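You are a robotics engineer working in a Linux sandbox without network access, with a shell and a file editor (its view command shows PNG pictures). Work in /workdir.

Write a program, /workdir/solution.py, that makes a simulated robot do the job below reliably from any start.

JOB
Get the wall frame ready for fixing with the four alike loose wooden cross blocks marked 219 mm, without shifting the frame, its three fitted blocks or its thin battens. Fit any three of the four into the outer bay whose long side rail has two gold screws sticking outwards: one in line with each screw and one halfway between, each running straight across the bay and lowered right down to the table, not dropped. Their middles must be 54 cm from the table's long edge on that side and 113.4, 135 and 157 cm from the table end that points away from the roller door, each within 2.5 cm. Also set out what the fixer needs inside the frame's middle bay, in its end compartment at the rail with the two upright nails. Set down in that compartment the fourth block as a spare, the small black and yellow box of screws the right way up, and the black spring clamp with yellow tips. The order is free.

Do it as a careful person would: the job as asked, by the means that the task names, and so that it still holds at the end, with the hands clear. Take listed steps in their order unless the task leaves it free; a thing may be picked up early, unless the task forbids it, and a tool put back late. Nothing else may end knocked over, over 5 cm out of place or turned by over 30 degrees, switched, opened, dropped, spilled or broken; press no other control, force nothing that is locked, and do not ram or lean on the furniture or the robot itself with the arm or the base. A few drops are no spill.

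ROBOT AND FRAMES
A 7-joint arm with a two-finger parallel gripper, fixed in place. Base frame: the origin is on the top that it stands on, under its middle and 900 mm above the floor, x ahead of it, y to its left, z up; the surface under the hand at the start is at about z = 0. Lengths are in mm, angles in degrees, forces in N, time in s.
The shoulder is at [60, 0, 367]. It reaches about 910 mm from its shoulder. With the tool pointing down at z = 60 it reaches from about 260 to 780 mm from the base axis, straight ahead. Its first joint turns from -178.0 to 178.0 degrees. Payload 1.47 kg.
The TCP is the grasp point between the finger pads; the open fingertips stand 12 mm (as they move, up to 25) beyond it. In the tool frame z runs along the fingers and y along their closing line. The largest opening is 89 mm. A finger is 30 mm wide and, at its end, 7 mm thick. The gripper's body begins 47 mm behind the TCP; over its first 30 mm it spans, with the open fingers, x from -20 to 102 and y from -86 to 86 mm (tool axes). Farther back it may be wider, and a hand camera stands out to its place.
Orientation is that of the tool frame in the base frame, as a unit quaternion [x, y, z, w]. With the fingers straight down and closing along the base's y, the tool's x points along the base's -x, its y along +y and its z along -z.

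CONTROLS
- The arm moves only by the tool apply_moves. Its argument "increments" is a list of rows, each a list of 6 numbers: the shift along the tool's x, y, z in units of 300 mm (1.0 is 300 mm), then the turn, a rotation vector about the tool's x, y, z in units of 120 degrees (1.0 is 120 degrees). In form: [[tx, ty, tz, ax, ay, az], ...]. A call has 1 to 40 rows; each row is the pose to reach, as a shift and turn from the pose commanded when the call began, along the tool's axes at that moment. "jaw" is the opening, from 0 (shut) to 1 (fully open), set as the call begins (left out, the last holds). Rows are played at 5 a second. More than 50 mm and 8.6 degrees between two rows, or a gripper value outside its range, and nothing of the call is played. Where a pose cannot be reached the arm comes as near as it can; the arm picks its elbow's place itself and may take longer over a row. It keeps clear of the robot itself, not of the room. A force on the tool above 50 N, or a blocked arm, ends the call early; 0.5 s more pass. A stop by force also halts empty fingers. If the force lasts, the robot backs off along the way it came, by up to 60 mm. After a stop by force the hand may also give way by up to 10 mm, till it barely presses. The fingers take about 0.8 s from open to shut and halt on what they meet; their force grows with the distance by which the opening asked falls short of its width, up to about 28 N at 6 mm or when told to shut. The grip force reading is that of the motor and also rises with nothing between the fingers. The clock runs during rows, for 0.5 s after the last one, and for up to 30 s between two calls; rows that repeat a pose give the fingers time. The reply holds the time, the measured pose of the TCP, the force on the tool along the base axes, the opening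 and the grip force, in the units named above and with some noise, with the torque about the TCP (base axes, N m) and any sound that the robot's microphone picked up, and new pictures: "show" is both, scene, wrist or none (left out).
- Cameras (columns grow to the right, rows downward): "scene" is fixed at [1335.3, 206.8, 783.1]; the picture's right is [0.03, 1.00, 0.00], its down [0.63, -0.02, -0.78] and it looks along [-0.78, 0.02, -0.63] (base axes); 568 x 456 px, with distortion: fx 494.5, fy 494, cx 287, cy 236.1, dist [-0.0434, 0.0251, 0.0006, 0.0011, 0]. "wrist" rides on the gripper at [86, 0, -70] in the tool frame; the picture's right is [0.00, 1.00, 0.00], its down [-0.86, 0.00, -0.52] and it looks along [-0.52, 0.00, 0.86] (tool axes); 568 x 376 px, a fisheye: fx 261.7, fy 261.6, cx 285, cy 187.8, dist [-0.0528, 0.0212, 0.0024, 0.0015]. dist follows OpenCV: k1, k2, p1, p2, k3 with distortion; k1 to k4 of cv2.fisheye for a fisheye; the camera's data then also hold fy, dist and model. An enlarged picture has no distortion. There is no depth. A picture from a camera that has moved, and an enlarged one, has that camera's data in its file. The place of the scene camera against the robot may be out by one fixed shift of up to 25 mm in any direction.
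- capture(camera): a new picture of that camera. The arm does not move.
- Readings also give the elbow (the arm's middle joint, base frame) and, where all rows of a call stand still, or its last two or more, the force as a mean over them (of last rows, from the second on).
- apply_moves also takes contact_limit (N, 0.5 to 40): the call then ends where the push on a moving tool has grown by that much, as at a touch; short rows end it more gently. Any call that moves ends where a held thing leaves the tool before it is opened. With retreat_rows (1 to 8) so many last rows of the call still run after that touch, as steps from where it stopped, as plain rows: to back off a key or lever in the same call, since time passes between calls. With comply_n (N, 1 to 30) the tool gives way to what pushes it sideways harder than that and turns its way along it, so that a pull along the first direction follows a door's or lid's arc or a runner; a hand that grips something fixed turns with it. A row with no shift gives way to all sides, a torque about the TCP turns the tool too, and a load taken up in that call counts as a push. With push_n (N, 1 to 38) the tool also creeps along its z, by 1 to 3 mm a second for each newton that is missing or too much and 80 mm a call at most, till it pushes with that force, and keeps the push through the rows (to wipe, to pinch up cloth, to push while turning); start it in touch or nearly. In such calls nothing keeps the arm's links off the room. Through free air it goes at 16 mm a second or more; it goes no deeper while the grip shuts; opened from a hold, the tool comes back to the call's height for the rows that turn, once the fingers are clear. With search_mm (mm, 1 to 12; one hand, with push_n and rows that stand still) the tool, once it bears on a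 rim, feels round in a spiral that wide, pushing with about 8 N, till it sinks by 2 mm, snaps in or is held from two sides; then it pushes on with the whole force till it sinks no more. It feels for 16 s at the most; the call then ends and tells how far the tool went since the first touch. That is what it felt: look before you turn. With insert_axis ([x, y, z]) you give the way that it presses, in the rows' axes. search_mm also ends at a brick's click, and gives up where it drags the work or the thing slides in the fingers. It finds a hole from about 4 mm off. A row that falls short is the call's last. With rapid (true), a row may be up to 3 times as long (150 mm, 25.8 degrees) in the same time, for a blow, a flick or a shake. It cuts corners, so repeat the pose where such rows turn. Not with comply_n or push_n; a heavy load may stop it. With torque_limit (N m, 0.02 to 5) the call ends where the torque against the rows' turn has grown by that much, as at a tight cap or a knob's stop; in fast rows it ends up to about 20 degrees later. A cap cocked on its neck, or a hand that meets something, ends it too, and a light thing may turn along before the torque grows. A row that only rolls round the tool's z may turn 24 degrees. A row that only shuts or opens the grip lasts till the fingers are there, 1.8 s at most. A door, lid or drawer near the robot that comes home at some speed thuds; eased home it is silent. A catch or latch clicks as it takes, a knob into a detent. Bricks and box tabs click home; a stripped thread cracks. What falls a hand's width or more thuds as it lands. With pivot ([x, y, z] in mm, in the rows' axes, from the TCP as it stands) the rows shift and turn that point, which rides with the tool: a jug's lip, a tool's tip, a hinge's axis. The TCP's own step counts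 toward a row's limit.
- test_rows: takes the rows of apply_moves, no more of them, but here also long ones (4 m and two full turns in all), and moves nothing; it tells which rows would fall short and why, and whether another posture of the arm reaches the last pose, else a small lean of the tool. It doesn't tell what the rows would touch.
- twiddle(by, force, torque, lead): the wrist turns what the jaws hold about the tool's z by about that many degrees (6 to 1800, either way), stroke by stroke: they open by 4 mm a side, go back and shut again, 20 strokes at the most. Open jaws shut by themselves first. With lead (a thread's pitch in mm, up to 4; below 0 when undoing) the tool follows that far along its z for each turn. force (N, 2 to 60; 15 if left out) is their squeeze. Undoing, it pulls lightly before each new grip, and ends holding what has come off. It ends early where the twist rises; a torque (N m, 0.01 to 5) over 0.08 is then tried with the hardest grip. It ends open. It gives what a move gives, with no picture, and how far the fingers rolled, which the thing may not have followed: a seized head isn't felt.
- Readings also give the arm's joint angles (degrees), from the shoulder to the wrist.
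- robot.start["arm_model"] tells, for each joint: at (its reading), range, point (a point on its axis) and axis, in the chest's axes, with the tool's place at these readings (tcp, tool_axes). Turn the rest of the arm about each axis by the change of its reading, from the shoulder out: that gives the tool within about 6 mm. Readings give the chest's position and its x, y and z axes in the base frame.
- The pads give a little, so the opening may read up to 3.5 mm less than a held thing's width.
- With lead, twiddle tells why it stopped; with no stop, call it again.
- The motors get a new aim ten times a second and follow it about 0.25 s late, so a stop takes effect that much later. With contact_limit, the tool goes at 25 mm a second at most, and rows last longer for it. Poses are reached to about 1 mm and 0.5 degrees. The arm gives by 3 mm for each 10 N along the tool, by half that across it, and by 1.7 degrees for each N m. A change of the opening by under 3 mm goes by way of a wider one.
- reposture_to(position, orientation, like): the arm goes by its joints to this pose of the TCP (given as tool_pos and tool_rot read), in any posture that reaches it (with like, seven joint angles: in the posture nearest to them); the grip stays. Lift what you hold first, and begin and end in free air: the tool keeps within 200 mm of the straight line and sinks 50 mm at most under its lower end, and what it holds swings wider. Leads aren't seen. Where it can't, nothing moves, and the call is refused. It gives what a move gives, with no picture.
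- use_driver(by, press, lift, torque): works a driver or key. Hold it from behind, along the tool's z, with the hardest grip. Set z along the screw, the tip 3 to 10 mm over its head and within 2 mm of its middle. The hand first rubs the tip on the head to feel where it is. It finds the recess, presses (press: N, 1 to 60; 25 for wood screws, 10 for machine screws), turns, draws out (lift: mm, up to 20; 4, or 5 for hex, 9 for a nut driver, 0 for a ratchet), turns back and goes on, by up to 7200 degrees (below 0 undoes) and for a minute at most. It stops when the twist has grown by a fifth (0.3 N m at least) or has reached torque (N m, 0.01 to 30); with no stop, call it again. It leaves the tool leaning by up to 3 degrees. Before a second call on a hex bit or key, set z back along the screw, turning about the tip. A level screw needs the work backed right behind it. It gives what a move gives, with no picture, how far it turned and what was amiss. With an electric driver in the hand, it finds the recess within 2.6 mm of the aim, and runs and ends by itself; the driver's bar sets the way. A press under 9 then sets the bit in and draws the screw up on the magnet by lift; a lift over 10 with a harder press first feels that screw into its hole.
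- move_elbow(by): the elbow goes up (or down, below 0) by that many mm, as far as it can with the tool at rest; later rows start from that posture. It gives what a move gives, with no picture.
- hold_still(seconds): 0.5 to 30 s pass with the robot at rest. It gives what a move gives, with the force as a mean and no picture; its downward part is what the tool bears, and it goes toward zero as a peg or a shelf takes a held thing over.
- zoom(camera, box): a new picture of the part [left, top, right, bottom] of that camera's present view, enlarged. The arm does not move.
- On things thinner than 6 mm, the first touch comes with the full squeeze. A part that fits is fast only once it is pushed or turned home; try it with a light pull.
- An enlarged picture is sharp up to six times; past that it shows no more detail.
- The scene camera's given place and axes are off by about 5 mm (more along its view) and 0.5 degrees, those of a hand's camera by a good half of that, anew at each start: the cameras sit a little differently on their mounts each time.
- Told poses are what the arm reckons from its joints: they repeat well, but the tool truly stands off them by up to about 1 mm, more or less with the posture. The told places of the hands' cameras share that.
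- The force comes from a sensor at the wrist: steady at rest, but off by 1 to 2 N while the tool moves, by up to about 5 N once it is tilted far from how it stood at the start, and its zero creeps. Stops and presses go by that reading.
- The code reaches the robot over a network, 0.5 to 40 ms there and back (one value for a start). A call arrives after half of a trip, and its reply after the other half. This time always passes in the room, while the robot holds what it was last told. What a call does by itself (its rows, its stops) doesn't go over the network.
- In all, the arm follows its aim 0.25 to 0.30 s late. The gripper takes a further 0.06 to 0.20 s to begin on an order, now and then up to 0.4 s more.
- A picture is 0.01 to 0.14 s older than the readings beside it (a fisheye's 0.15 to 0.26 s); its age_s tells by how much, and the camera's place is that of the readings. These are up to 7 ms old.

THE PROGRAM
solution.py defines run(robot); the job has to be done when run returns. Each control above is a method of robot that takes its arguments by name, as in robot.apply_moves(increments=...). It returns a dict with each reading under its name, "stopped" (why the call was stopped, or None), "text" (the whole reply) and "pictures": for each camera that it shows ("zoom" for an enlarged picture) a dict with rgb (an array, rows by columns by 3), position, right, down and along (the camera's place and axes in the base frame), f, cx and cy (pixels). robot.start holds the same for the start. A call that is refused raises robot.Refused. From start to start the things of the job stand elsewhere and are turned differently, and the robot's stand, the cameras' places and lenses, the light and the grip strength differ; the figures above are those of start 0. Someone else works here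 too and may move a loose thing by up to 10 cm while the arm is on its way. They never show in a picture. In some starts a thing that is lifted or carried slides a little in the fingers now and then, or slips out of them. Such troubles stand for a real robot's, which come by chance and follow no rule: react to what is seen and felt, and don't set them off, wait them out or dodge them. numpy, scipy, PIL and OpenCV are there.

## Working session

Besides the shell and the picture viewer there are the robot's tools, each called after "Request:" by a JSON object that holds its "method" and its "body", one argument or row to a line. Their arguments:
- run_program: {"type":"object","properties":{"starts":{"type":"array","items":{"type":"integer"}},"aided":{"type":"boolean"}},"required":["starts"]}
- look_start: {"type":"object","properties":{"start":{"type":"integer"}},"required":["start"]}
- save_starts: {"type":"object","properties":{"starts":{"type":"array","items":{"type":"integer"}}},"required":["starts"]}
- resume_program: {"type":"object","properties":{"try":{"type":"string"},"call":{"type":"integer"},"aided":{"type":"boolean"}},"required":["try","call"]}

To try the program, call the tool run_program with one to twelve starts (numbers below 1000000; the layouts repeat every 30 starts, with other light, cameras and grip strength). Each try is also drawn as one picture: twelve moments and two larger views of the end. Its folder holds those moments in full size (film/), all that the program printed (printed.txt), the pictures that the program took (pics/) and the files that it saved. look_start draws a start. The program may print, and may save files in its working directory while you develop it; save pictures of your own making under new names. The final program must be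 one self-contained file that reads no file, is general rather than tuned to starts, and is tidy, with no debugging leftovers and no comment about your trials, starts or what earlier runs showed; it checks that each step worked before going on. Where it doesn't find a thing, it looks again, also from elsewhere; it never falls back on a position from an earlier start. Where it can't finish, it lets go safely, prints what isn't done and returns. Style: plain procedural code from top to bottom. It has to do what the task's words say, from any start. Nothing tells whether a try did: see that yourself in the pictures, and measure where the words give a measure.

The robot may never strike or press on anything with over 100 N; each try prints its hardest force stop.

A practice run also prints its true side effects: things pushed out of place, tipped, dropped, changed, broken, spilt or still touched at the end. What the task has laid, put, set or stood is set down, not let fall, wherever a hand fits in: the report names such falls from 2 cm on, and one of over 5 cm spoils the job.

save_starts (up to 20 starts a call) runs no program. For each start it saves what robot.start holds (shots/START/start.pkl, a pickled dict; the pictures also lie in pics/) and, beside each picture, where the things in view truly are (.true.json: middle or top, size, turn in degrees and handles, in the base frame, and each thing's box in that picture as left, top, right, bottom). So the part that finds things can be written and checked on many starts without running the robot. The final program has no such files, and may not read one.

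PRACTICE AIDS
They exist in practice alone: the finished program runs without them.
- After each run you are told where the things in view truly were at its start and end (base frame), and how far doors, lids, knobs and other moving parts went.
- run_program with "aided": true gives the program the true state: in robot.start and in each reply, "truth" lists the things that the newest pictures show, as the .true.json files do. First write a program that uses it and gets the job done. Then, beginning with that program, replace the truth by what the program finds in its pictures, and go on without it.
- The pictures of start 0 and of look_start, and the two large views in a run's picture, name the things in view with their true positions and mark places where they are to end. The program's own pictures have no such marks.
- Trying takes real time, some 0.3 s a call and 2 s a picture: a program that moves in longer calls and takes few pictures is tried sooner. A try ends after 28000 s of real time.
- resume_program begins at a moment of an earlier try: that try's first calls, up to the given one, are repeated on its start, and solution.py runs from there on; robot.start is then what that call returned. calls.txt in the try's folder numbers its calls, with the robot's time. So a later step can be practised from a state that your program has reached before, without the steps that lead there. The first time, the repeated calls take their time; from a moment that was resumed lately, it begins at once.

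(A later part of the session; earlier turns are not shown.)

Request:
{"method": "run_program", "body": {
  "starts": [7,8,9,10,11,12,13,14],
  "aided": true
}}

```text
start 7: the program ran to its end; ended at 536 s after 316 calls; force stops 0; side effects: none; picture: runs/014_start7/film.png
truly, at the start (base frame, mm): 219 mm wooden cross block middle [757.0, 79.0, 22.0], turned 0.0 degrees; far pencil-marked block position top [426.0, 670.0, 0.0], turned 0.0 degrees; 219 mm wooden cross block middle [605.0, -55.0, 22.0], turned 0.0 degrees; middle pencil-marked block position top [426.0, 450.0, 0.0], turned 0.0 degrees; 219 mm wooden cross block middle [697.0, -91.0, 22.0], turned 0.0 degrees; near pencil-marked block position top [426.0, 230.0, 0.0], turned 0.0 degrees; 219 mm wooden cross block middle [633.0, -240.0, 22.0], turned -25.0 degrees; middle frame bay top [665.0, 360.0, 0.0], turned 0.0 degrees; box of short wood screws middle [420.0, -260.0, 26.0], turned 0.0 degrees; spring clamp middle [380.0, -45.0, 12.0], turned -152.0 degrees; right case latch middle [135.0, 326.0, 79.0], turned to 0.0 degrees (shut 0.0, open 80.0); tool case lid middle [37.0, 448.0, 111.0], turned to -0.0 degrees (shut 0.0, open 115.0); near started screw middle [282.0, 230.0, 26.0], slid to 4.0 (shut 0.0, open 47.0); tool case middle [36.0, 440.0, 36.0], turned -9.0 degrees; tool case handle middle [20.0, 336.0, 23.0], turned to -0.0 degrees (shut 0.0, open 95.0); far started screw middle [282.0, 670.0, 26.0], slid to 4.0 (shut 0.0, open 47.0)
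truly, at the end (base frame, mm): 219 mm wooden cross block middle [426.0, 667.0, 22.0], turned 0.0 degrees; far pencil-marked block position top [426.0, 670.0, 0.0], turned 0.0 degrees; 219 mm wooden cross block middle [427.0, 448.0, 22.0], turned 0.0 degrees; middle pencil-marked block position top [426.0, 450.0, 0.0], turned 0.0 degrees; 219 mm wooden cross block middle [427.0, 233.0, 22.0], turned 0.0 degrees; near pencil-marked block position top [426.0, 230.0, 0.0], turned 0.0 degrees; 219 mm wooden cross block middle [601.0, 341.0, 22.0], turned 90.0 degrees; middle frame bay top [665.0, 360.0, 0.0], turned 0.0 degrees; box of short wood screws middle [681.0, 419.0, 26.0], turned 0.0 degrees; spring clamp middle [715.0, 282.0, 12.0], turned -89.0 degrees; far started screw middle [282.0, 670.0, 26.0], slid to 4.0 (shut 0.0, open 47.0); right case latch middle [135.0, 326.0, 79.0], turned to 0.0 degrees (shut 0.0, open 80.0); 217 mm wooden cross block middle [665.0, 552.0, 22.0], turned 0.0 degrees; tool case lid middle [37.0, 448.0, 111.0], turned to -0.0 degrees (shut 0.0, open 115.0); thin wooden batten middle [426.0, 783.0, 6.0], turned 11.0 degrees; misplaced screw middle [410.0, 184.0, 64.0], turned 90.0 degrees
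truly, parts that move: right case latch turns from 0 (shut) to 80 (open) degrees: 0 at the start, 0 to 0 on the way, 0 at the end; tool case lid turns from 0 (shut) to 115 (open) degrees: -0 at the start, -0 to -0 on the way, -0 at the end; near started screw slides from 0 (shut) to 47 (open) mm: 4 at the start, 4 to 4 on the way, 4 at the end; tool case handle turns from 0 (shut) to 95 (open) degrees: -0 at the start, -0 to -0 on the way, -0 at the end; far started screw slides from 0 (shut) to 47 (open) mm: 4 at the start, 4 to 4 on the way, 4 at the end; left proud nail slides from 0 (shut) to 22 (open) mm: 0 at the start, 0 to 0 on the way, 0 at the end; right proud nail slides from 0 (shut) to 22 (open) mm: 0 at the start, 0 to 0 on the way, 0 at the end; clamp pad slides from 0 (shut) to 60 (open) mm: 0 at the start, 0 to 0 on the way, 0 at the end
The job is done.

start 8: the program ran to its end; ended at 425 s after 248 calls; force stops 0; side effects: none; picture: runs/014_start8/film.png
truly, at the start (base frame, mm): 219 mm wooden cross block middle [618.0, 78.0, 22.0], turned 0.0 degrees; far pencil-marked block position top [426.0, 670.0, 0.0], turned 0.0 degrees; 219 mm wooden cross block middle [594.0, 8.0, 22.0], turned 0.0 degrees; middle pencil-marked block position top [426.0, 450.0, 0.0], turned 0.0 degrees; 219 mm wooden cross block middle [709.0, -81.0, 22.0], turned 0.0 degrees; near pencil-marked block position top [426.0, 230.0, 0.0], turned 0.0 degrees; 219 mm wooden cross block middle [631.0, -202.0, 22.0], turned -9.0 degrees; middle frame bay top [665.0, 360.0, 0.0], turned 0.0 degrees; box of short wood screws middle [434.0, -243.0, 26.0], turned -170.0 degrees; spring clamp middle [378.0, -49.0, 12.0], turned 90.0 degrees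; left proud nail middle [546.0, 170.0, 105.0], slid to 0.0 (shut 0.0, open 22.0); misplaced screw middle [410.0, 185.0, 64.0], turned 90.0 degrees; near started screw middle [282.0, 230.0, 26.0], slid to 4.0 (shut 0.0, open 47.0); right case latch middle [135.0, 326.0, 79.0], turned to 0.0 degrees (shut 0.0, open 80.0); wood screw middle [254.0, 17.0, 7.0], turned 101.0 degrees; wood screw middle [216.0, 23.0, 7.0], turned -56.0 degrees
truly, at the end (base frame, mm): 219 mm wooden cross block middle [426.0, 667.0, 22.0], turned 0.0 degrees; far pencil-marked block position top [426.0, 670.0, 0.0], turned 0.0 degrees; 219 mm wooden cross block middle [426.0, 449.0, 22.0], turned 0.0 degrees; middle pencil-marked block position top [426.0, 450.0, 0.0], turned 0.0 degrees; 219 mm wooden cross block middle [426.0, 233.0, 22.0], turned 0.0 degrees; near pencil-marked block position top [426.0, 230.0, 0.0], turned 0.0 degrees; 219 mm wooden cross block middle [601.0, 341.0, 22.0], turned 90.0 degrees; middle frame bay top [665.0, 360.0, 0.0], turned 0.0 degrees; box of short wood screws middle [677.0, 420.0, 26.0], turned 180.0 degrees; spring clamp middle [714.0, 284.0, 12.0], turned -90.0 degrees; right case latch middle [135.0, 326.0, 79.0], turned to 0.0 degrees (shut 0.0, open 80.0); 217 mm wooden cross block middle [665.0, 552.0, 22.0], turned 0.0 degrees; tool case lid middle [37.0, 448.0, 111.0], turned to -0.0 degrees (shut 0.0, open 115.0); thin wooden batten middle [426.0, 783.0, 6.0], turned 11.0 degrees; misplaced screw middle [410.0, 184.0, 64.0], turned 90.0 degrees; near started screw middle [282.0, 230.0, 26.0], slid to 4.0 (shut 0.0, open 47.0)
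truly, parts that move: left proud nail slides from 0 (shut) to 22 (open) mm: 0 at the start, 0 to 0 on the way, 0 at the end; near started screw slides from 0 (shut) to 47 (open) mm: 4 at the start, 4 to 4 on the way, 4 at the end; right case latch turns from 0 (shut) to 80 (open) degrees: 0 at the start, 0 to 0 on the way, 0 at the end; right proud nail slides from 0 (shut) to 22 (open) mm: 0 at the start, 0 to 0 on the way, -0 at the end; tool case lid turns from 0 (shut) to 115 (open) degrees: -0 at the start, -0 to -0 on the way, -0 at the end; far started screw slides from 0 (shut) to 47 (open) mm: 4 at the start, 4 to 4 on the way, 4 at the end; left case latch turns from 0 (shut) to 80 (open) degrees: 0 at the start, 0 to 0 on the way, 0 at the end; clamp pad slides from 0 (shut) to 60 (open) mm: 0 at the start, 0 to 0 on the way, 0 at the end
The job is done.

start 9: the program ran to its end; ended at 1962 s after 1143 calls; force stops 0; side effects: none; picture: runs/014_start9/film.png
truly, at the start (base frame, mm): 219 mm wooden cross block middle [745.0, 96.0, 22.0], turned 0.0 degrees; far pencil-marked block position top [426.0, 670.0, 0.0], turned 0.0 degrees; 219 mm wooden cross block middle [545.0, 9.0, 22.0], turned 0.0 degrees; middle pencil-marked block position top [426.0, 450.0, 0.0], turned 0.0 degrees; 219 mm wooden cross block middle [708.0, -81.0, 22.0], turned 0.0 degrees; near pencil-marked block position top [426.0, 230.0, 0.0], turned 0.0 degrees; 219 mm wooden cross block middle [664.0, -229.0, 22.0], turned 142.0 degrees; middle frame bay top [665.0, 360.0, 0.0], turned 0.0 degrees; box of short wood screws middle [418.0, -278.0, 26.0], turned 30.0 degrees; spring clamp middle [365.0, -10.0, 12.0], turned -69.0 degrees; misplaced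 screw middle [410.0, 185.0, 64.0], turned 90.0 degrees; near started screw middle [282.0, 230.0, 26.0], slid to 4.0 (shut 0.0, open 47.0); right case latch middle [135.0, 326.0, 79.0], turned to 0.0 degrees (shut 0.0, open 80.0); right proud nail middle [784.0, 170.0, 105.0], slid to 0.0 (shut 0.0, open 22.0); wood screw middle [254.0, 17.0, 7.0], turned 101.0 degrees; wood screw middle [216.0, 23.0, 7.0], turned -56.0 degrees
truly, at the end (base frame, mm): 219 mm wooden cross block middle [427.0, 667.0, 22.0], turned 0.0 degrees; far pencil-marked block position top [426.0, 670.0, 0.0], turned 0.0 degrees; 219 mm wooden cross block middle [427.0, 449.0, 22.0], turned -180.0 degrees; middle pencil-marked block position top [426.0, 450.0, 0.0], turned 0.0 degrees; 219 mm wooden cross block middle [427.0, 233.0, 22.0], turned 0.0 degrees; near pencil-marked block position top [426.0, 230.0, 0.0], turned 0.0 degrees; 219 mm wooden cross block middle [634.0, 275.0, 38.0], turned 49.0 degrees; middle frame bay top [665.0, 360.0, 0.0], turned 0.0 degrees; box of short wood screws middle [684.0, 418.0, 26.0], turned 180.0 degrees; spring clamp middle [373.0, -6.0, 12.0], turned -63.0 degrees; left proud nail middle [546.0, 170.0, 105.0], slid to -0.0 (shut 0.0, open 22.0); right proud nail middle [784.0, 170.0, 105.0], slid to 0.0 (shut 0.0, open 22.0); misplaced screw middle [410.0, 185.0, 64.0], turned 90.0 degrees; 217 mm wooden cross block middle [665.0, 552.0, 22.0], turned 0.0 degrees; carpenter's pencil middle [895.0, 385.0, 4.0], turned -15.0 degrees; near started screw middle [282.0, 230.0, 26.0], slid to 4.0 (shut 0.0, open 47.0)
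truly, parts that move: near started screw slides from 0 (shut) to 47 (open) mm: 4 at the start, 4 to 4 on the way, 4 at the end; right case latch turns from 0 (shut) to 80 (open) degrees: 0 at the start, 0 to 0 on the way, 0 at the end; right proud nail slides from 0 (shut) to 22 (open) mm: 0 at the start, 0 to 0 on the way, 0 at the end; left proud nail slides from 0 (shut) to 22 (open) mm: 0 at the start, 0 to 0 on the way, -0 at the end; far started screw slides from 0 (shut) to 47 (open) mm: 4 at the start, 4 to 4 on the way, 4 at the end; tool case lid turns from 0 (shut) to 115 (open) degrees: -0 at the start, -0 to -0 on the way, -0 at the end; left case latch turns from 0 (shut) to 80 (open) degrees: 0 at the start, 0 to 0 on the way, 0 at the end; clamp pad slides from 0 (shut) to 60 (open) mm: 0 at the start, 0 to 0 on the way, 0 at the end
Not done: the block in the compartment, the clamp in the compartment

start 10: the program ran to its end; ended at 2021 s after 1164 calls; force stops 0; side effects: block was dropped, not set down; picture: runs/014_start10/film.png
truly, at the start (base frame, mm): 219 mm wooden cross block middle [686.0, 144.0, 22.0], turned 0.0 degrees; far pencil-marked block position top [426.0, 720.0, 0.0], turned 0.0 degrees; 219 mm wooden cross block middle [621.0, -49.0, 22.0], turned 0.0 degrees; middle pencil-marked block position top [426.0, 500.0, 0.0], turned 0.0 degrees; 219 mm wooden cross block middle [630.0, -93.0, 22.0], turned 0.0 degrees; near pencil-marked block position top [426.0, 280.0, 0.0], turned 0.0 degrees; 219 mm wooden cross block middle [656.0, -136.0, 22.0], turned 175.0 degrees; middle frame bay top [665.0, 410.0, 0.0], turned 0.0 degrees; box of short wood screws middle [412.0, -211.0, 26.0], turned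 103.0 degrees; spring clamp middle [384.0, 2.0, 12.0], turned -107.0 degrees; glue bottle cap middle [220.0, -470.0, 164.0], turned -80.0 degrees; sanding block middle [215.0, -270.0, 15.0], turned 85.0 degrees; wood screw middle [254.0, 18.0, 7.0], turned -70.0 degrees
truly, at the end (base frame, mm): 219 mm wooden cross block middle [427.0, 718.0, 22.0], turned 0.0 degrees; far pencil-marked block position top [426.0, 720.0, 0.0], turned 0.0 degrees; 219 mm wooden cross block middle [427.0, 499.0, 22.0], turned 180.0 degrees; middle pencil-marked block position top [426.0, 500.0, 0.0], turned 0.0 degrees; 219 mm wooden cross block middle [426.0, 283.0, 22.0], turned 0.0 degrees; near pencil-marked block position top [426.0, 280.0, 0.0], turned 0.0 degrees; 219 mm wooden cross block middle [580.0, 430.0, 54.0], turned 10.0 degrees; middle frame bay top [665.0, 410.0, 0.0], turned 0.0 degrees; box of short wood screws middle [426.0, -209.0, 26.0], turned 105.0 degrees; spring clamp middle [384.0, 2.0, 12.0], turned -107.0 degrees; left proud nail middle [546.0, 219.0, 105.0], slid to -0.0 (shut 0.0, open 22.0); right proud nail middle [784.0, 219.0, 105.0], slid to 0.0 (shut 0.0, open 22.0); misplaced screw middle [410.0, 234.0, 64.0], turned 90.0 degrees; 217 mm wooden cross block middle [665.0, 602.0, 22.0], turned 0.0 degrees; carpenter's pencil middle [895.0, 435.0, 4.0], turned -15.0 degrees; near started screw middle [282.0, 280.0, 26.0], slid to 4.0 (shut 0.0, open 47.0)
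truly, parts that move: left proud nail slides from 0 (shut) to 22 (open) mm: 0 at the start, 0 to 0 on the way, -0 at the end; right proud nail slides from 0 (shut) to 22 (open) mm: 0 at the start, 0 to 0 on the way, 0 at the end; right case latch turns from 0 (shut) to 80 (open) degrees: 0 at the start, 0 to 0 on the way, 0 at the end; tool case lid turns from 0 (shut) to 115 (open) degrees: -0 at the start, -0 to -0 on the way, -0 at the end; far started screw slides from 0 (shut) to 47 (open) mm: 4 at the start, 4 to 4 on the way, 4 at the end; left case latch turns from 0 (shut) to 80 (open) degrees: 0 at the start, 0 to 0 on the way, 0 at the end; near started screw slides from 0 (shut) to 47 (open) mm: 4 at the start, 4 to 4 on the way, 4 at the end; clamp pad slides from 0 (shut) to 60 (open) mm: 0 at the start, 0 to 0 on the way, 0 at the end
Not done: the block in the compartment, the box in the compartment, the clamp in the compartment

start 11: the program ran to its end; ended at 446 s after 264 calls; force stops 0; side effects: block was dropped, not set down; picture: runs/014_start11/film.png
truly, at the start (base frame, mm): 219 mm wooden cross block middle [760.0, 84.0, 22.0], turned 0.0 degrees; far pencil-marked block position top [426.0, 670.0, 0.0], turned 0.0 degrees; 219 mm wooden cross block middle [586.0, -69.0, 22.0], turned 0.0 degrees; middle pencil-marked block position top [426.0, 450.0, 0.0], turned 0.0 degrees; 219 mm wooden cross block middle [534.0, -167.0, 22.0], turned 0.0 degrees; near pencil-marked block position top [426.0, 230.0, 0.0], turned 0.0 degrees; 219 mm wooden cross block middle [657.0, -234.0, 22.0], turned 3.0 degrees; middle frame bay top [665.0, 360.0, 0.0], turned 0.0 degrees; box of short wood screws middle [420.0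, -260.0, 26.0], turned 0.0 degrees; spring clamp middle [374.0, -35.0, 12.0], turned 9.0 degrees; left proud nail middle [546.0, 170.0, 105.0], slid to 0.0 (shut 0.0, open 22.0); wood screw middle [254.0, -32.0, 7.0], turned -70.0 degrees; wood screw middle [254.0, 17.0, 7.0], turned 101.0 degrees; misplaced screw middle [410.0, 185.0, 64.0], turned 90.0 degrees; wood screw middle [218.0, -32.0, 7.0], turned -56.0 degrees; wood screw middle [218.0, -11.0, 7.0], turned 135.0 degrees
truly, at the end (base frame, mm): 219 mm wooden cross block middle [426.0, 667.0, 22.0], turned 0.0 degrees; far pencil-marked block position top [426.0, 670.0, 0.0], turned 0.0 degrees; 219 mm wooden cross block middle [427.0, 448.0, 22.0], turned 0.0 degrees; middle pencil-marked block position top [426.0, 450.0, 0.0], turned 0.0 degrees; 219 mm wooden cross block middle [427.0, 232.0, 22.0], turned 0.0 degrees; near pencil-marked block position top [426.0, 230.0, 0.0], turned 0.0 degrees; 219 mm wooden cross block middle [602.0, 341.0, 22.0], turned 90.0 degrees; middle frame bay top [665.0, 360.0, 0.0], turned 0.0 degrees; box of short wood screws middle [681.0, 419.0, 26.0], turned 0.0 degrees; spring clamp middle [670.0, 279.0, 12.0], turned 90.0 degrees; far started screw middle [282.0, 670.0, 26.0], slid to 4.0 (shut 0.0, open 47.0); right case latch middle [135.0, 326.0, 79.0], turned to 0.0 degrees (shut 0.0, open 80.0); 217 mm wooden cross block middle [665.0, 552.0, 22.0], turned 0.0 degrees; tool case lid middle [37.0, 448.0, 111.0], turned to -0.0 degrees (shut 0.0, open 115.0); thin wooden batten middle [426.0, 783.0, 6.0], turned 11.0 degrees; misplaced screw middle [410.0, 184.0, 64.0], turned 90.0 degrees
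truly, parts that move: left proud nail slides from 0 (shut) to 22 (open) mm: 0 at the start, 0 to 0 on the way, 0 at the end; right proud nail slides from 0 (shut) to 22 (open) mm: 0 at the start, 0 to 0 on the way, -0 at the end; right case latch turns from 0 (shut) to 80 (open) degrees: 0 at the start, 0 to 0 on the way, 0 at the end; far started screw slides from 0 (shut) to 47 (open) mm: 4 at the start, 4 to 4 on the way, 4 at the end; tool case lid turns from 0 (shut) to 115 (open) degrees: -0 at the start, -0 to -0 on the way, -0 at the end; left case latch turns from 0 (shut) to 80 (open) degrees: 0 at the start, 0 to 0 on the way, 0 at the end; near started screw slides from 0 (shut) to 47 (open) mm: 4 at the start, 4 to 4 on the way, 4 at the end; clamp pad slides from 0 (shut) to 60 (open) mm: 0 at the start, 0 to 0 on the way, 0 at the end
The job is done.

start 12: the program ran to its end; ended at 904 s after 577 calls; force stops 0; side effects: spring clamp tipped; spring clamp was dropped, not set down; picture: runs/014_start12/film.png
truly, at the start (base frame, mm): 219 mm wooden cross block middle [753.0, 54.0, 22.0], turned 0.0 degrees; far pencil-marked block position top [426.0, 670.0, 0.0], turned 0.0 degrees; 219 mm wooden cross block middle [643.0, 7.0, 22.0], turned 0.0 degrees; middle pencil-marked block position top [426.0, 450.0, 0.0], turned 0.0 degrees; 219 mm wooden cross block middle [625.0, -91.0, 22.0], turned 0.0 degrees; near pencil-marked block position top [426.0, 230.0, 0.0], turned 0.0 degrees; 219 mm wooden cross block middle [678.0, -205.0, 22.0], turned 169.0 degrees; middle frame bay top [665.0, 360.0, 0.0], turned 0.0 degrees; box of short wood screws middle [420.0, -260.0, 26.0], turned 0.0 degrees; spring clamp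 middle [405.0, -32.0, 12.0], turned 56.0 degrees; misplaced screw middle [410.0, 185.0, 64.0], turned 90.0 degrees; near started screw middle [282.0, 230.0, 26.0], slid to 4.0 (shut 0.0, open 47.0); right case latch middle [135.0, 326.0, 79.0], turned to 0.0 degrees (shut 0.0, open 80.0); tool case lid middle [37.0, 448.0, 111.0], turned to -0.0 degrees (shut 0.0, open 115.0)
truly, at the end (base frame, mm): 219 mm wooden cross block middle [426.0, 669.0, 22.0], turned 0.0 degrees; far pencil-marked block position top [426.0, 670.0, 0.0], turned 0.0 degrees; 219 mm wooden cross block middle [427.0, 450.0, 22.0], turned -180.0 degrees; middle pencil-marked block position top [426.0, 450.0, 0.0], turned 0.0 degrees; 219 mm wooden cross block middle [427.0, 234.0, 22.0], turned 0.0 degrees; near pencil-marked block position top [426.0, 230.0, 0.0], turned 0.0 degrees; 219 mm wooden cross block middle [753.0, 54.0, 22.0], turned 0.0 degrees; middle frame bay top [665.0, 360.0, 0.0], turned 0.0 degrees; box of short wood screws middle [680.0, 419.0, 26.0], turned -1.0 degrees; spring clamp middle [547.0, 73.0, 12.0], turned 6.0 degrees; left proud nail middle [546.0, 169.0, 105.0], slid to 0.0 (shut 0.0, open 22.0); misplaced screw middle [410.0, 184.0, 64.0], turned 90.0 degrees; near started screw middle [282.0, 230.0, 26.0], slid to 4.0 (shut 0.0, open 47.0); wood screw middle [254.0, 17.0, 7.0], turned 101.0 degrees; wood screw middle [254.0, -32.0, 7.0], turned -70.0 degrees; wood screw middle [216.0, 23.0, 7.0], turned -56.0 degrees
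truly, parts that move: near started screw slides from 0 (shut) to 47 (open) mm: 4 at the start, 4 to 4 on the way, 4 at the end; right case latch turns from 0 (shut) to 80 (open) degrees: 0 at the start, 0 to 0 on the way, 0 at the end; tool case lid turns from 0 (shut) to 115 (open) degrees: -0 at the start, -0 to -0 on the way, -0 at the end; left proud nail slides from 0 (shut) to 22 (open) mm: 0 at the start, 0 to 0 on the way, 0 at the end; right proud nail slides from 0 (shut) to 22 (open) mm: 0 at the start, 0 to 0 on the way, -0 at the end; tool case handle turns from 0 (shut) to 95 (open) degrees: -0 at the start, -0 to -0 on the way, -0 at the end; left case latch turns from 0 (shut) to 80 (open) degrees: 0 at the start, 0 to 0 on the way, 0 at the end; far started screw slides from 0 (shut) to 47 (open) mm: 4 at the start, 4 to 4 on the way, 4 at the end
Not done: the block in the compartment, the clamp in the compartment

start 13: the program ran to its end; ended at 2025 s after 1183 calls; force stops 0; side effects: block was dropped, not set down; picture: runs/014_start13/film.png
truly, at the start (base frame, mm): 219 mm wooden cross block middle [609.0, 54.0, 22.0], turned 0.0 degrees; far pencil-marked block position top [426.0, 670.0, 0.0], turned 0.0 degrees; 219 mm wooden cross block middle [565.0, -36.0, 22.0], turned 0.0 degrees; middle pencil-marked block position top [426.0, 450.0, 0.0], turned 0.0 degrees; 219 mm wooden cross block middle [445.0, -155.0, 22.0], turned 0.0 degrees; near pencil-marked block position top [426.0, 230.0, 0.0], turned 0.0 degrees; 219 mm wooden cross block middle [589.0, -243.0, 22.0], turned -155.0 degrees; middle frame bay top [665.0, 360.0, 0.0], turned 0.0 degrees; box of short wood screws middle [401.0, -266.0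, 26.0], turned -34.0 degrees; spring clamp middle [378.0, -49.0, 12.0], turned 90.0 degrees; right case latch middle [135.0, 326.0, 79.0], turned to 0.0 degrees (shut 0.0, open 80.0); tool case lid middle [37.0, 448.0, 111.0], turned to -0.0 degrees (shut 0.0, open 115.0); near started screw middle [282.0, 230.0, 26.0], slid to 4.0 (shut 0.0, open 47.0); tool case middle [36.0, 440.0, 36.0], turned -9.0 degrees; tool case handle middle [20.0, 336.0, 23.0], turned to -0.0 degrees (shut 0.0, open 95.0); far started screw middle [282.0, 670.0, 26.0], slid to 4.0 (shut 0.0, open 47.0)
truly, at the end (base frame, mm): 219 mm wooden cross block middle [426.0, 668.0, 22.0], turned 0.0 degrees; far pencil-marked block position top [426.0, 670.0, 0.0], turned 0.0 degrees; 219 mm wooden cross block middle [457.0, 444.0, 40.0], turned 32.0 degrees; middle pencil-marked block position top [426.0, 450.0, 0.0], turned 0.0 degrees; 219 mm wooden cross block middle [447.0, -154.0, 22.0], turned 0.0 degrees; near pencil-marked block position top [426.0, 230.0, 0.0], turned 0.0 degrees; 219 mm wooden cross block middle [591.0, -241.0, 22.0], turned -158.0 degrees; middle frame bay top [665.0, 360.0, 0.0], turned 0.0 degrees; box of short wood screws middle [401.0, -266.0, 26.0], turned -34.0 degrees; spring clamp middle [378.0, -49.0, 12.0], turned 90.0 degrees; left proud nail middle [546.0, 170.0, 105.0], slid to 0.0 (shut 0.0, open 22.0); right proud nail middle [784.0, 170.0, 105.0], slid to 0.0 (shut 0.0, open 22.0); misplaced screw middle [410.0, 185.0, 64.0], turned 90.0 degrees; 217 mm wooden cross block middle [665.0, 552.0, 22.0], turned 0.0 degrees; carpenter's pencil middle [895.0, 385.0, 4.0], turned -15.0 degrees; near started screw middle [282.0, 230.0, 26.0], slid to 4.0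 (shut 0.0, open 47.0)
truly, parts that move: right case latch turns from 0 (shut) to 80 (open) degrees: 0 at the start, 0 to 0 on the way, 0 at the end; tool case lid turns from 0 (shut) to 115 (open) degrees: -0 at the start, -0 to -0 on the way, -0 at the end; near started screw slides from 0 (shut) to 47 (open) mm: 4 at the start, 4 to 4 on the way, 4 at the end; tool case handle turns from 0 (shut) to 95 (open) degrees: -0 at the start, -0 to -0 on the way, -0 at the end; far started screw slides from 0 (shut) to 47 (open) mm: 4 at the start, 4 to 4 on the way, 4 at the end; left proud nail slides from 0 (shut) to 22 (open) mm: 0 at the start, 0 to 0 on the way, 0 at the end; right proud nail slides from 0 (shut) to 22 (open) mm: 0 at the start, 0 to 0 on the way, 0 at the end; clamp pad slides from 0 (shut) to 60 (open) mm: 0 at the start, 0 to 0 on the way, 0 at the end
Not done: the block at 270 mm along the bay, the block at 54 mm along the bay, the block in the compartment, the box in the compartment, the clamp in the compartment

start 14: the program ran to its end; ended at 512 s after 322 calls; force stops 0; side effects: none; picture: runs/014_start14/film.png
truly, at the start (base frame, mm): 219 mm wooden cross block middle [701.0, 42.0, 22.0], turned 0.0 degrees; far pencil-marked block position top [426.0, 670.0, 0.0], turned 0.0 degrees; 219 mm wooden cross block middle [561.0, -86.0, 22.0], turned 0.0 degrees; middle pencil-marked block position top [426.0, 450.0, 0.0], turned 0.0 degrees; 219 mm wooden cross block middle [646.0, -156.0, 22.0], turned 0.0 degrees; near pencil-marked block position top [426.0, 230.0, 0.0], turned 0.0 degrees; 219 mm wooden cross block middle [636.0, -213.0, 22.0], turned -9.0 degrees; middle frame bay top [665.0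, 360.0, 0.0], turned 0.0 degrees; box of short wood screws middle [411.0, -244.0, 26.0], turned 162.0 degrees; spring clamp middle [387.0, -56.0, 12.0], turned -69.0 degrees; right case latch middle [135.0, 326.0, 79.0], turned to 0.0 degrees (shut 0.0, open 80.0); near started screw middle [282.0, 230.0, 26.0], slid to 4.0 (shut 0.0, open 47.0); tool case lid middle [37.0, 448.0, 111.0], turned to -0.0 degrees (shut 0.0, open 115.0); tool case middle [36.0, 440.0, 36.0], turned -9.0 degrees; tool case handle middle [20.0, 336.0, 23.0], turned to -0.0 degrees (shut 0.0, open 95.0)
truly, at the end (base frame, mm): 219 mm wooden cross block middle [426.0, 667.0, 22.0], turned 0.0 degrees; far pencil-marked block position top [426.0, 670.0, 0.0], turned 0.0 degrees; 219 mm wooden cross block middle [426.0, 447.0, 22.0], turned 0.0 degrees; middle pencil-marked block position top [426.0, 450.0, 0.0], turned 0.0 degrees; 219 mm wooden cross block middle [427.0, 232.0, 22.0], turned 0.0 degrees; near pencil-marked block position top [426.0, 230.0, 0.0], turned 0.0 degrees; 219 mm wooden cross block middle [601.0, 338.0, 22.0], turned 90.0 degrees; middle frame bay top [665.0, 360.0, 0.0], turned 0.0 degrees; box of short wood screws middle [684.0, 418.0, 26.0], turned 180.0 degrees; spring clamp middle [714.0, 284.0, 12.0], turned -89.0 degrees; far started screw middle [282.0, 670.0, 26.0], slid to 4.0 (shut 0.0, open 47.0); 217 mm wooden cross block middle [665.0, 552.0, 22.0], turned 0.0 degrees; tool case lid middle [37.0, 448.0, 111.0], turned to -0.0 degrees (shut 0.0, open 115.0); thin wooden batten middle [426.0, 783.0, 6.0], turned 11.0 degrees; misplaced screw middle [410.0, 184.0, 64.0], turned 90.0 degrees; near started screw middle [282.0, 230.0, 26.0], slid to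 4.0 (shut 0.0, open 47.0)
truly, parts that move: right case latch turns from 0 (shut) to 80 (open) degrees: 0 at the start, 0 to 0 on the way, 0 at the end; near started screw slides from 0 (shut) to 47 (open) mm: 4 at the start, 4 to 4 on the way, 4 at the end; tool case lid turns from 0 (shut) to 115 (open) degrees: -0 at the start, -0 to -0 on the way, -0 at the end; tool case handle turns from 0 (shut) to 95 (open) degrees: -0 at the start, -0 to -0 on the way, -0 at the end; left proud nail slides from 0 (shut) to 22 (open) mm: 0 at the start, 0 to 0 on the way, -0 at the end; right proud nail slides from 0 (shut) to 22 (open) mm: 0 at the start, 0 to 0 on the way, -0 at the end; far started screw slides from 0 (shut) to 47 (open) mm: 4 at the start, 4 to 4 on the way, 4 at the end; clamp pad slides from 0 (shut) to 60 (open) mm: 0 at the start, 0 to 0 on the way, 0 at the end
The job is done.
```

```bash
cd /workdir; for s in 9 10 12 13; do echo "=== $s"; grep -nE "FAULT|STEP|found|None" runs/014_start$s/debug.txt | sed -n 7,30p | cut -c1-150; done
```

```text
=== 9
19:STEP bring block(545.4 8.3 22.0|-0.0) q1.00 cpu 14 (0, 30, 26, 0) 35  -> (426.9 632.7 22.0|32.9)
20:FAULT ('lift', 30)
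47:  again block(544.0 7.7 22.0|-0.1) q1.00 -> None
59:  again block(544.0 7.7 22.0|-0.1) q1.00 -> None
61:STEP bring block(708.1 -81.9 22.0|-0.1) q1.00 cpu 31 (0, 30, 26, 0) 35  -> (426.9 632.7 22.0|32.9)
90:  again block(544.0 7.7 22.0|-0.1) q1.00 -> None
102:  again block(544.0 7.7 22.0|-0.1) q1.00 -> None
104:STEP square_up block(429.1 633.5 22.0|32.8) q1.00 cpu 52 (0, 30, 26, 0) 35  -> (426.9 613.5 22.0|-0.1)
143:  again block(544.0 7.7 22.0|-0.1) q1.00 -> None
155:  again block(544.0 7.7 22.0|-0.1) q1.00 -> None
157:STEP push_home block(426.9 613.6 22.0|0.1) q1.00 cpu 69
176:  again block(544.0 7.7 22.0|-0.1) q1.00 -> None
188:  again block(544.0 7.7 22.0|-0.1) q1.00 -> None
190:STEP bring block(664.0 -229.8 22.0|142.4) q1.00 cpu 79 (0, 30, 0, 180) 35  -> (426.7 442.7 22.0|-147.1)
218:  again block(544.0 7.7 22.0|-0.1) q1.00 -> None
230:  again block(544.0 7.7 22.0|-0.1) q1.00 -> None
232:STEP square_up block(426.1 442.6 22.0|-147.0) q1.00 cpu 92 (0, 30, 0, 180) 35  -> (426.7 447.7 22.0|179.9)
271:  again block(544.0 7.7 22.0|-0.1) q1.00 -> None
283:  again block(544.0 7.7 22.0|-0.1) q1.00 -> None
285:STEP bring block(745.3 94.9 22.0|0.0) q1.00 cpu 112 (0, 23, 0, 0) 39 rolled -> (426.4 256.7 22.0|32.9)
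303:  found block-flat(654.1 259.6 9.5|52.7) q1.00
304:STEP square_up block(427.5 255.3 22.0|32.7) q1.00 cpu 117 (0, 30, 0, 0) 35  -> (426.4 283.7 22.0|-0.1)
333:STEP push_home block(426.4 283.6 22.0|-0.0) q1.00 cpu 117
342:STEP bring box(418.9 -278.8 26.0|29.9) q0.95 cpu 118 (0, 38, 26, 0) 88.8  -> (681.1 417.8 26.0|-0.1)
=== 10
19:STEP bring block(686.5 144.3 22.0|0.0) q1.00 cpu 19 (0, 30, 18, 0) 43 rolled -> (426.7 623.3 22.0|33.0)
20:FAULT ('way', 0.5)
46:  again block(685.1 143.4 22.0|-0.1) q1.00 -> None
58:  again block(685.1 143.4 22.0|-0.1) q1.00 -> None
59:STEP bring block(621.1 -49.4 22.0|0.1) q1.00 cpu 39 (0, 30, 10, 0) 29  -> (426.7 608.3 22.0|33.0)
90:  again block(685.1 143.4 22.0|-0.1) q1.00 -> None
102:  again block(685.1 143.4 22.0|-0.1) q1.00 -> None
103:STEP square_up block(427.8 608.9 22.0|33.0) q1.00 cpu 60 (0, 30, 26, 0) 35  -> (426.7 612.9 22.0|-0.0)
143:  again block(685.1 143.4 22.0|-0.1) q1.00 -> None
155:  again block(685.1 143.4 22.0|-0.1) q1.00 -> None
156:STEP push_home block(426.7 613.6 22.0|0.2) q1.00 cpu 76
176:  again block(685.1 143.4 22.0|-0.1) q1.00 -> None
188:  again block(685.1 143.4 22.0|-0.1) q1.00 -> None
189:STEP bring block(656.2 -135.7 22.0|174.9) q1.00 cpu 88 (-45, 30, 10, 180) 29  -> (426.7 493.3 22.0|-147.0)
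219:  again block(685.1 143.4 22.0|-0.1) q1.00 -> None
231:  again block(685.1 143.4 22.0|-0.1) q1.00 -> None
232:STEP square_up block(428.1 494.6 22.0|-147.2) q1.00 cpu 102 (0, 30, 0, 180) 35  -> (426.7 498.3 22.0|180.0)
274:  again block(685.1 143.4 22.0|-0.1) q1.00 -> None
286:  again block(685.1 143.4 22.0|-0.1) q1.00 -> None
287:STEP bring block(630.2 -92.9 22.0|0.0) q0.99 cpu 119 (0, 30, 0, 0) 35  -> (426.6 307.3 22.0|33.0)
316:  again block(685.1 143.4 22.0|-0.1) q1.00 -> None
328:  again block(685.1 143.4 22.0|-0.1) q1.00 -> None
329:STEP square_up block(426.5 306.9 22.0|32.8) q1.00 cpu 135 (0, 30, 0, 0) 35  -> (426.6 334.3 22.0|-0.0)
369:  again block(685.1 143.4 22.0|-0.1) q1.00 -> None
=== 12
19:STEP bring block(625.7 -89.9 22.0|0.1) q1.00 cpu 15 (0, 30, 26, 0) 35  -> (424.8 634.8 22.0|33.1)
40:STEP square_up block(425.6 636.4 22.0|33.1) q1.00 cpu 17 (0, 30, 26, 0) 35  -> (424.8 616.4 22.0|0.1)
69:STEP push_home block(424.8 617.0 22.0|0.6) q1.00 cpu 17
78:STEP bring block(678.0 -204.3 22.0|168.7) q1.00 cpu 18 (0, 30, 0, 180) 35  -> (425.2 444.8 22.0|-146.9)
96:STEP square_up block(424.8 445.2 22.0|-146.8) q1.00 cpu 18 (0, 30, 0, 180) 35  -> (425.2 449.8 22.0|-179.9)
127:STEP bring block(642.5 7.8 22.0|0.1) q1.00 cpu 19 (-30, 30, 0, 0) 35  -> (425.7 258.8 22.0|-32.9)
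145:STEP square_up block(426.7 259.5 22.0|-32.8) q1.00 cpu 21 (-15, 30, 0, 0) 35  -> (425.6 285.8 22.0|0.1)
176:STEP push_home block(425.6 285.6 22.0|0.4) q1.00 cpu 21
185:STEP bring box(421.1 -260.8 26.0|0.2) q0.82 cpu 23 (0, 38, 26, 0) 88.8  -> (679.8 420.1 26.0|0.1)
186:FAULT ('way', 0.5)
207:  again box(420.0 -260.9 26.0|0.3) q0.80 -> None
213:  found box(550.8 77.0 26.0|2.6) q0.81
214:STEP bring box(550.8 77.0 26.0|2.6) q0.81 cpu 26 (0, 38, 18, 0) 88.8 rolled -> (679.8 420.1 26.0|0.1)
232:STEP bring clamp(422.0 -41.0 12.0|56.0) q0.81 cpu 28 (18, 21, 0, 180) 78  -> (690.1 280.2 12.0|-89.9)
233:FAULT ('way', 0.6)
255:  again clamp(425.0 -41.0 12.0|56.0) q0.89 -> None
260:  found clamp(546.0 97.0 12.0|6.0) q0.72
261:STEP bring clamp(546.0 97.0 12.0|6.0) q0.72 cpu 33 (18, 21, 10, 0) 81 rolled -> (690.1 280.2 12.0|90.1)
281:STEP bring clamp(546.0 97.0 12.0|6.0) q0.72 cpu 36 (18, 21, 18, 0) 80 rolled -> (690.1 280.2 12.0|90.1)
301:STEP bring clamp(546.0 97.0 12.0|6.0) q0.71 cpu 40 (18, 21, 26, 0) 80 rolled -> (690.1 280.2 12.0|90.1)
321:STEP bring clamp(546.0 97.0 12.0|6.0) q0.71 cpu 43 (18, 21, 0, 0) 82 rolled -> (690.1 280.2 12.0|90.1)
341:STEP bring clamp(546.0 97.0 12.0|6.0) q0.72 cpu 47 (18, 21, 10, 0) 81 rolled -> (690.1 280.2 12.0|90.1)
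361:STEP bring clamp(546.0 97.0 12.0|6.0) q0.71 cpu 50 (18, 21, 18, 0) 80 rolled -> (690.1 280.2 12.0|90.1)
381:STEP bring clamp(546.0 97.0 12.0|6.0) q0.72 cpu 54 (18, 21, 26, 0) 80 rolled -> (690.1 280.2 12.0|90.1)
=== 13
19:STEP bring block(565.3 -35.4 22.0|0.1) q1.00 cpu 14 (0, 30, 26, 0) 35  -> (426.2 634.8 22.0|33.0)
20:FAULT ('way', 0.75)
47:  again block(564.9 -35.4 22.0|0.0) q1.00 -> None
59:  again block(564.9 -35.4 22.0|0.0) q1.00 -> None
60:STEP bring block(609.6 54.5 22.0|0.0) q1.00 cpu 29 (0, 30, 26, 0) 35  -> (426.2 634.8 22.0|33.0)
89:  again block(564.9 -35.4 22.0|0.0) q1.00 -> None
101:  again block(564.9 -35.4 22.0|0.0) q1.00 -> None
102:STEP square_up block(426.9 636.4 22.0|32.9) q1.00 cpu 50 (0, 30, 26, 0) 35  -> (426.2 616.4 22.0|0.0)
142:  again block(564.9 -35.4 22.0|0.0) q1.00 -> None
154:  again block(564.9 -35.4 22.0|0.0) q1.00 -> None
155:STEP push_home block(426.2 617.9 22.0|-0.2) q1.00 cpu 69
175:  again block(564.9 -35.4 22.0|0.0) q1.00 -> None
187:  again block(564.9 -35.4 22.0|0.0) q1.00 -> None
188:STEP bring block(589.3 -242.6 22.0|24.8) q1.00 cpu 79 (0, 30, 0, 0) 35  -> (426.3 444.8 22.0|33.0)
219:  again block(564.9 -35.4 22.0|0.0) q1.00 -> None
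231:  again block(564.9 -35.4 22.0|0.0) q1.00 -> None
232:STEP bring block(590.9 -242.4 22.0|24.6) q1.00 cpu 92 (0, 30, 10, 0) 35  -> (426.3 444.8 22.0|33.0)
263:  again block(564.9 -35.4 22.0|0.0) q1.00 -> None
275:  again block(564.9 -35.4 22.0|0.0) q1.00 -> None
276:STEP bring block(591.2 -242.1 22.0|24.3) q1.00 cpu 109 (-15, 30, 0, 0) 35  -> (426.3 444.8 22.0|33.0)
309:  again block(564.9 -35.4 22.0|0.0) q1.00 -> None
321:  again block(564.9 -35.4 22.0|0.0) q1.00 -> None
322:STEP bring block(591.5 -241.4 22.0|24.0) q1.00 cpu 124 (0, 30, 18, 0) 35  -> (426.3 444.8 22.0|33.0)
353:  again block(564.9 -35.4 22.0|0.0) q1.00 -> None
```

```bash
cd /workdir && grep -n -A22 "FAULT" runs/014_start7/debug.txt | grep -vE "again|shot" | cut -c1-150 | head -40
```

```text
20:FAULT ('slide', 22)
21-  travel t44.8 (628.6 -238.0 199.7|-25.4) err [ 0.  -0.2  0.1] 0.17 F[-0.2  0.4 -0.1] T[-0.05 -0.02 -0.01] w88.8 f0  
23-  move t47.0 (628.1 -238.2 101.2|-25.3) err [ 0.  -0.1 -0.4] 0.19 F[-0.1  0.4  0.1] T[-0.06 -0.01 -0.02] w34.8 f0  
25-  move t50.7 (644.9 -246.8 49.5|-25.3) err [-0.4 -0.3  0.2] 0.19 F[ 0.1  0.4 -0.4] T[-0.07 -0.02 -0.02] w34.8 f0  
26-  move t53.1 (645.8 -246.2 164.6|-25.1) err [0.9 0.6 0.2] 0.44 F[-0.1  0.4 -0.1] T[-0.06 -0.01 -0.02] w34.8 f0  
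27-  jaw 88.8 t54.6 (645.8 -246.3 164.5|-25.1)  F[-0.2  0.4  0.1] T[-0.06 -0.01 -0.03] w88.4 f0  
28-  travel t57.1 (556.0 -179.8 300.0|-25.4) err [-0.2 -0.2 -0.2] 0.39 F[-0.2  0.4 -0.3] T[-0.05 -0.04 -0.02] w88.8 f0  
29-  travel t60.5 (444.5 -146.7 296.0|39.8) err [ 0.1 -0.1 -0.1] 0.37 F[0.  0.1 0.5] T[-0.03  0.01  0.  ] w88.8 f0  
30-  travel t64.9 (578.3 73.8 300.4|-29.8) err [ 0.2 -0.4  0.2] 0.28 F[0.  0.2 0.2] T[-0.02  0.01 -0.01] w88.8 f0  
31-  travel t69.2 (457.9 158.9 309.9|69.8) err [ 0.1 -0.1 -0.2] 0.28 F[0.5 0.1 0.3] T[-0.03  0.08  0.01] w88.8 f0  
32-  travel t73.0 (514.7 413.1 300.0|20.1) err [ 0.1 -0.4 -0.2] 0.08 F[0.1 0.1 0.1] T[-0.01  0.02  0.  ] w88.4 f0  
33-  travel t76.0 (383.3 517.6 310.2|74.8) err [0.1 0.3 0.1] 0.19 F[ 0.2 -0.1  0.5] T[-0.01  0.04  0.01] w88.8 f0  
40-STEP bring block(632.8 -239.9 22.0|154.8) q1.00 cpu 19 (0, 30, 18, 180) 35  -> (426.1 632.4 22.0|-147.1)
41-  travel t82.9 (630.1 -238.7 199.0|-25.1) err [ 0.2 -0.2 -0.4] 0.27 F[ 0.2  0.3 -0.2] T[-0.06  0.04 -0.02] w88.8 f0  
--
98:FAULT ('slide', -22)
99-  travel t177.8 (753.8 78.9 199.5|-0.0) err [ 0.3 -0.1  0.1] 0.30 F[0.2 0.1 0.3] T[-0.01  0.05  0.  ] w88.8 f0  
101-  move t180.1 (752.9 77.9 100.9|0.3) err [-0.4 -0.4 -0.5] 0.43 F[0.2 0.1 0.5] T[-0.01  0.07  0.  ] w35.6 f0  
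103-  move t184.3 (731.6 79.1 32.9|-0.3) err [0.1 0.7 0.3] 0.46 F[0.3 0.2 0.3] T[-0.03  0.06 -0.01] w35.6 f0  
104-  jaw 0.0 t185.7 (731.8 78.6 32.9|-0.4)  F[0.3 0.5 0.7] T[-0.02  0.05  0.01] w18.8 f28  
106-  move t189.5 (731.3 79.0 174.2|-0.3) err [-0.4  0.6 -0.3] 0.32 F[ 0.   0.1 -0.7] T[-0.02  0.04  0.  ] w18.8 f28  
108-  travel t192.9 (424.1 440.3 173.9|32.8) err [ 0.8 -0.4 -0.5] 0.19 F[ 0.1  0.3 -0.6] T[-0.06  0.05 -0.01] w18.8 f28  
110-  move t197.5 (424.1 440.4 85.3|32.7) err [ 0.8 -0.3 38.9] 0.52 F[ 0.  -0.1 -0.5] T[0.01 0.05 0.01] w18.8 f29 stopped in row 11: the force on the 
111-  move t200.5 (423.5 442.1 175.9|32.9) err [-0.6  1.7  0.6] 0.67 F[ 0.2 -0.1 -0.8] T[0.01 0.06 0.01] w18.8 f28  
112-  travel t203.2 (752.7 78.4 174.1|-0.1) err [ 0.2  0.1 -0.3] 0.08 F[-0.1  0.3 -0.5] T[-0.04  0.02 -0.01] w18.8 f28  
113-  move t209.4 (752.5 78.1 46.6|-0.1) err [ 0.  -0.2  0.2] 0.08 F[ 0.1  0.  -0.5] T[0.   0.06 0.  ] w18.8 f28  
114-  move t213.2 (752.5 78.1 35.5|-0.1) err [ 0.  -0.2  1.1] 0.18 F[0.3 0.1 0.1] T[-0.01  0.1  -0.01] w18.8 f28  
115-  jaw 29.8 t214.4 (752.4 78.3 34.1|0.1)  F[0.2 0.1 0. ] T[0.   0.03 0.  ] w30.0 f0  
116-  move t216.9 (752.8 78.4 163.8|-0.1) err [0.4 0.1 0.1] 0.44 F[-0.3 -0.1  0.2] T[ 0.01 -0.03  0.  ] w30.0 f0  
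117-  jaw 88.8 t218.5 (752.8 78.4 163.7|-0.1)  F[-0.3  0.   0. ] T[ 0.   -0.03 -0.01] w88.8 f0  
118-  travel t221.2 (556.1 -179.4 300.1|-25.1) err [-0.1  0.2 -0.1] 0.17 F[ 0.1  0.6 -0.2] T[-0.08  0.01 -0.04] w88.8 f0  
119-  travel t224.6 (444.9 -146.5 296.2|39.8) err [0.5 0.1 0.1] 0.22 F[ 0.3 -0.2  0.2] T[0.03 0.06 0.01] w88.8 f0  
120-  travel t229.0 (578.0 74.1 300.5|-30.1) err [-0.1 -0.1  0.3] 0.12 F[ 0.   0.5 -0.1] T[-0.06  0.   -0.03] w88.8 f0  
```

```bash
cd /workdir && sed -n 261,268p runs/014_start12/debug.txt | cut -c1-200; sed -n 19,34p runs/014_start9/debug.txt | cut -c1-170; python3 - <<'EOF'
import re,glob,numpy as np
for d in sorted(glob.glob('runs/01[012]_*')):
    for l in open(d+'/debug.txt'):
        m=re.findall(r'(\w+)\(([-\d. ]+)\|([-\d.]+)\)',l)
        if 'again' in l and len(m)==2:
            a,b=[np.array([float(x) for x in k[1].split()]) for k in m]
            if np.linalg.norm(a-b)>7: print(d,l.strip())
EOF
```

```text
STEP bring clamp(546.0 97.0 12.0|6.0) q0.72 cpu 33 (18, 21, 10, 0) 81 rolled -> (690.1 280.2 12.0|90.1)
  travel t445.9 (562.4 94.9 185.9|3.1) err [ 0.2 -0.1 -0.3] 0.27 F[ 0.2 -0.1  0.2] T[0.   0.04 0.01] w88.5 f0  
  again clamp(546.0 97.0 12.0|6.0) q0.72 -> clamp(545.0 96.0 12.0|6.0) q0.79
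  move t448.5 (560.3 94.0 88.4|2.7) err [-0.9  0.   0.2] 0.30 F[-0.5 -0.3  0.3] T[ 0.02 -0.04 -0.02] w81.5 f0  
  again clamp(545.0 96.0 12.0|6.0) q0.79 -> clamp(539.0 95.0 12.0|5.0) q0.77
  move t452.2 (562.4 93.3 30.7|2.8) err [ 1.2 -0.7  4.5] 0.30 F[-0.1  0.9  1.6] T[-0.09  0.03 -0.02] w81.5 f0 stopped in row 14: the force on the tool changed by as much as was ask 
  move t454.8 (562.4 93.0 167.0|2.7) err [ 0.  -0.3 -0.7] 0.11 F[ 0.  -0.2  0.4] T[ 0.    0.02 -0.01] w81.5 f0  
  jaw 88.8 t456.1 (562.3 92.9 167.8|2.7)  F[-0.1 -0.3  0.6] T[ 0.    0.01 -0.01] w88.5 f0  
STEP bring block(545.4 8.3 22.0|-0.0) q1.00 cpu 14 (0, 30, 26, 0) 35  -> (426.9 632.7 22.0|32.9)
FAULT ('lift', 30)
  travel t43.9 (540.7 8.5 199.5|-0.0) err [-0.2  0.2 -0.1] 0.26 F[ 0.1 -0.3  0. ] T[0.03 0.   0.02] w88.8 f0  
  again block(708.1 -81.8 22.0|-0.0) q1.00 -> block(708.3 -82.0 22.0|-0.1) q1.00
  again block(545.4 8.3 22.0|-0.0) q1.00 -> block(544.8 7.9 22.0|-0.0) q1.00
  move t46.2 (540.7 7.9 101.8|0.2) err [ 0.3 -0.1  0.2] 0.36 F[ 0.1 -0.4  0.1] T[0.05 0.02 0.03] w35.2 f0  
  again block(544.8 7.9 22.0|-0.0) q1.00 -> block(544.0 7.7 22.0|-0.1) q1.00
  move t50.0 (539.5 7.7 39.8|-0.1) err [-0.1 -0.   0.2] 0.31 F[-0.1 -0.3  0.3] T[0.04 0.01 0.03] w35.2 f0  
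  jaw 0.0 t51.3 (539.5 7.3 39.9|-0.4)  F[ 0.  -0.6  0.5] T[0.03 0.02 0.02] w18.9 f28  
  shot 219 in tool [-2.9 -0.6 18.5] tilt 0 z [0.0, 44.0]
  move t53.6 (539.8 7.9 69.1|-0.4) err [ 0.3  0.5 -0.8] 0.11 F[ 0.2 -0.4 -0.8] T[0.05 0.03 0.02] w18.9 f28  
  jaw 24.9 t55.0 (539.8 8.0 69.1|-0.4)  F[-0.1 -0.2  0.1] T[ 0.03 -0.01  0.02] w25.3 f0  
  jaw 0.0 t56.1 (539.8 8.0 69.1|-0.4)  F[ 0.  -0.1  0.2] T[0.03 0.   0.02] w18.9 f28  
  shot 219 in tool [-15.1  -0.9  45. ] tilt 1 z [0.0, 44.0]
  move t59.4 (540.2 7.9 175.0|-0.4) err [ 0.4 -0.1  0.3] 0.00 F[-0.1  0.  -0.7] T[0.   0.01 0.01] w18.9 f27  
  travel t62.0 (594.0 290.6 179.7|16.7) err [ 170.8 -339.7    5.1] 16.15 F[0.  0.  0.2] T[-0.01  0.01  0.  ] w0.0 f21  
runs/011_start11 again box(420.3 -261.5 26.0|-0.2) q0.82 -> box(412.5 -262.4 26.0|0.1) q0.76
runs/011_start11 again box(412.5 -262.4 26.0|0.1) q0.76 -> box(419.9 -261.6 26.0|0.6) q0.98
```

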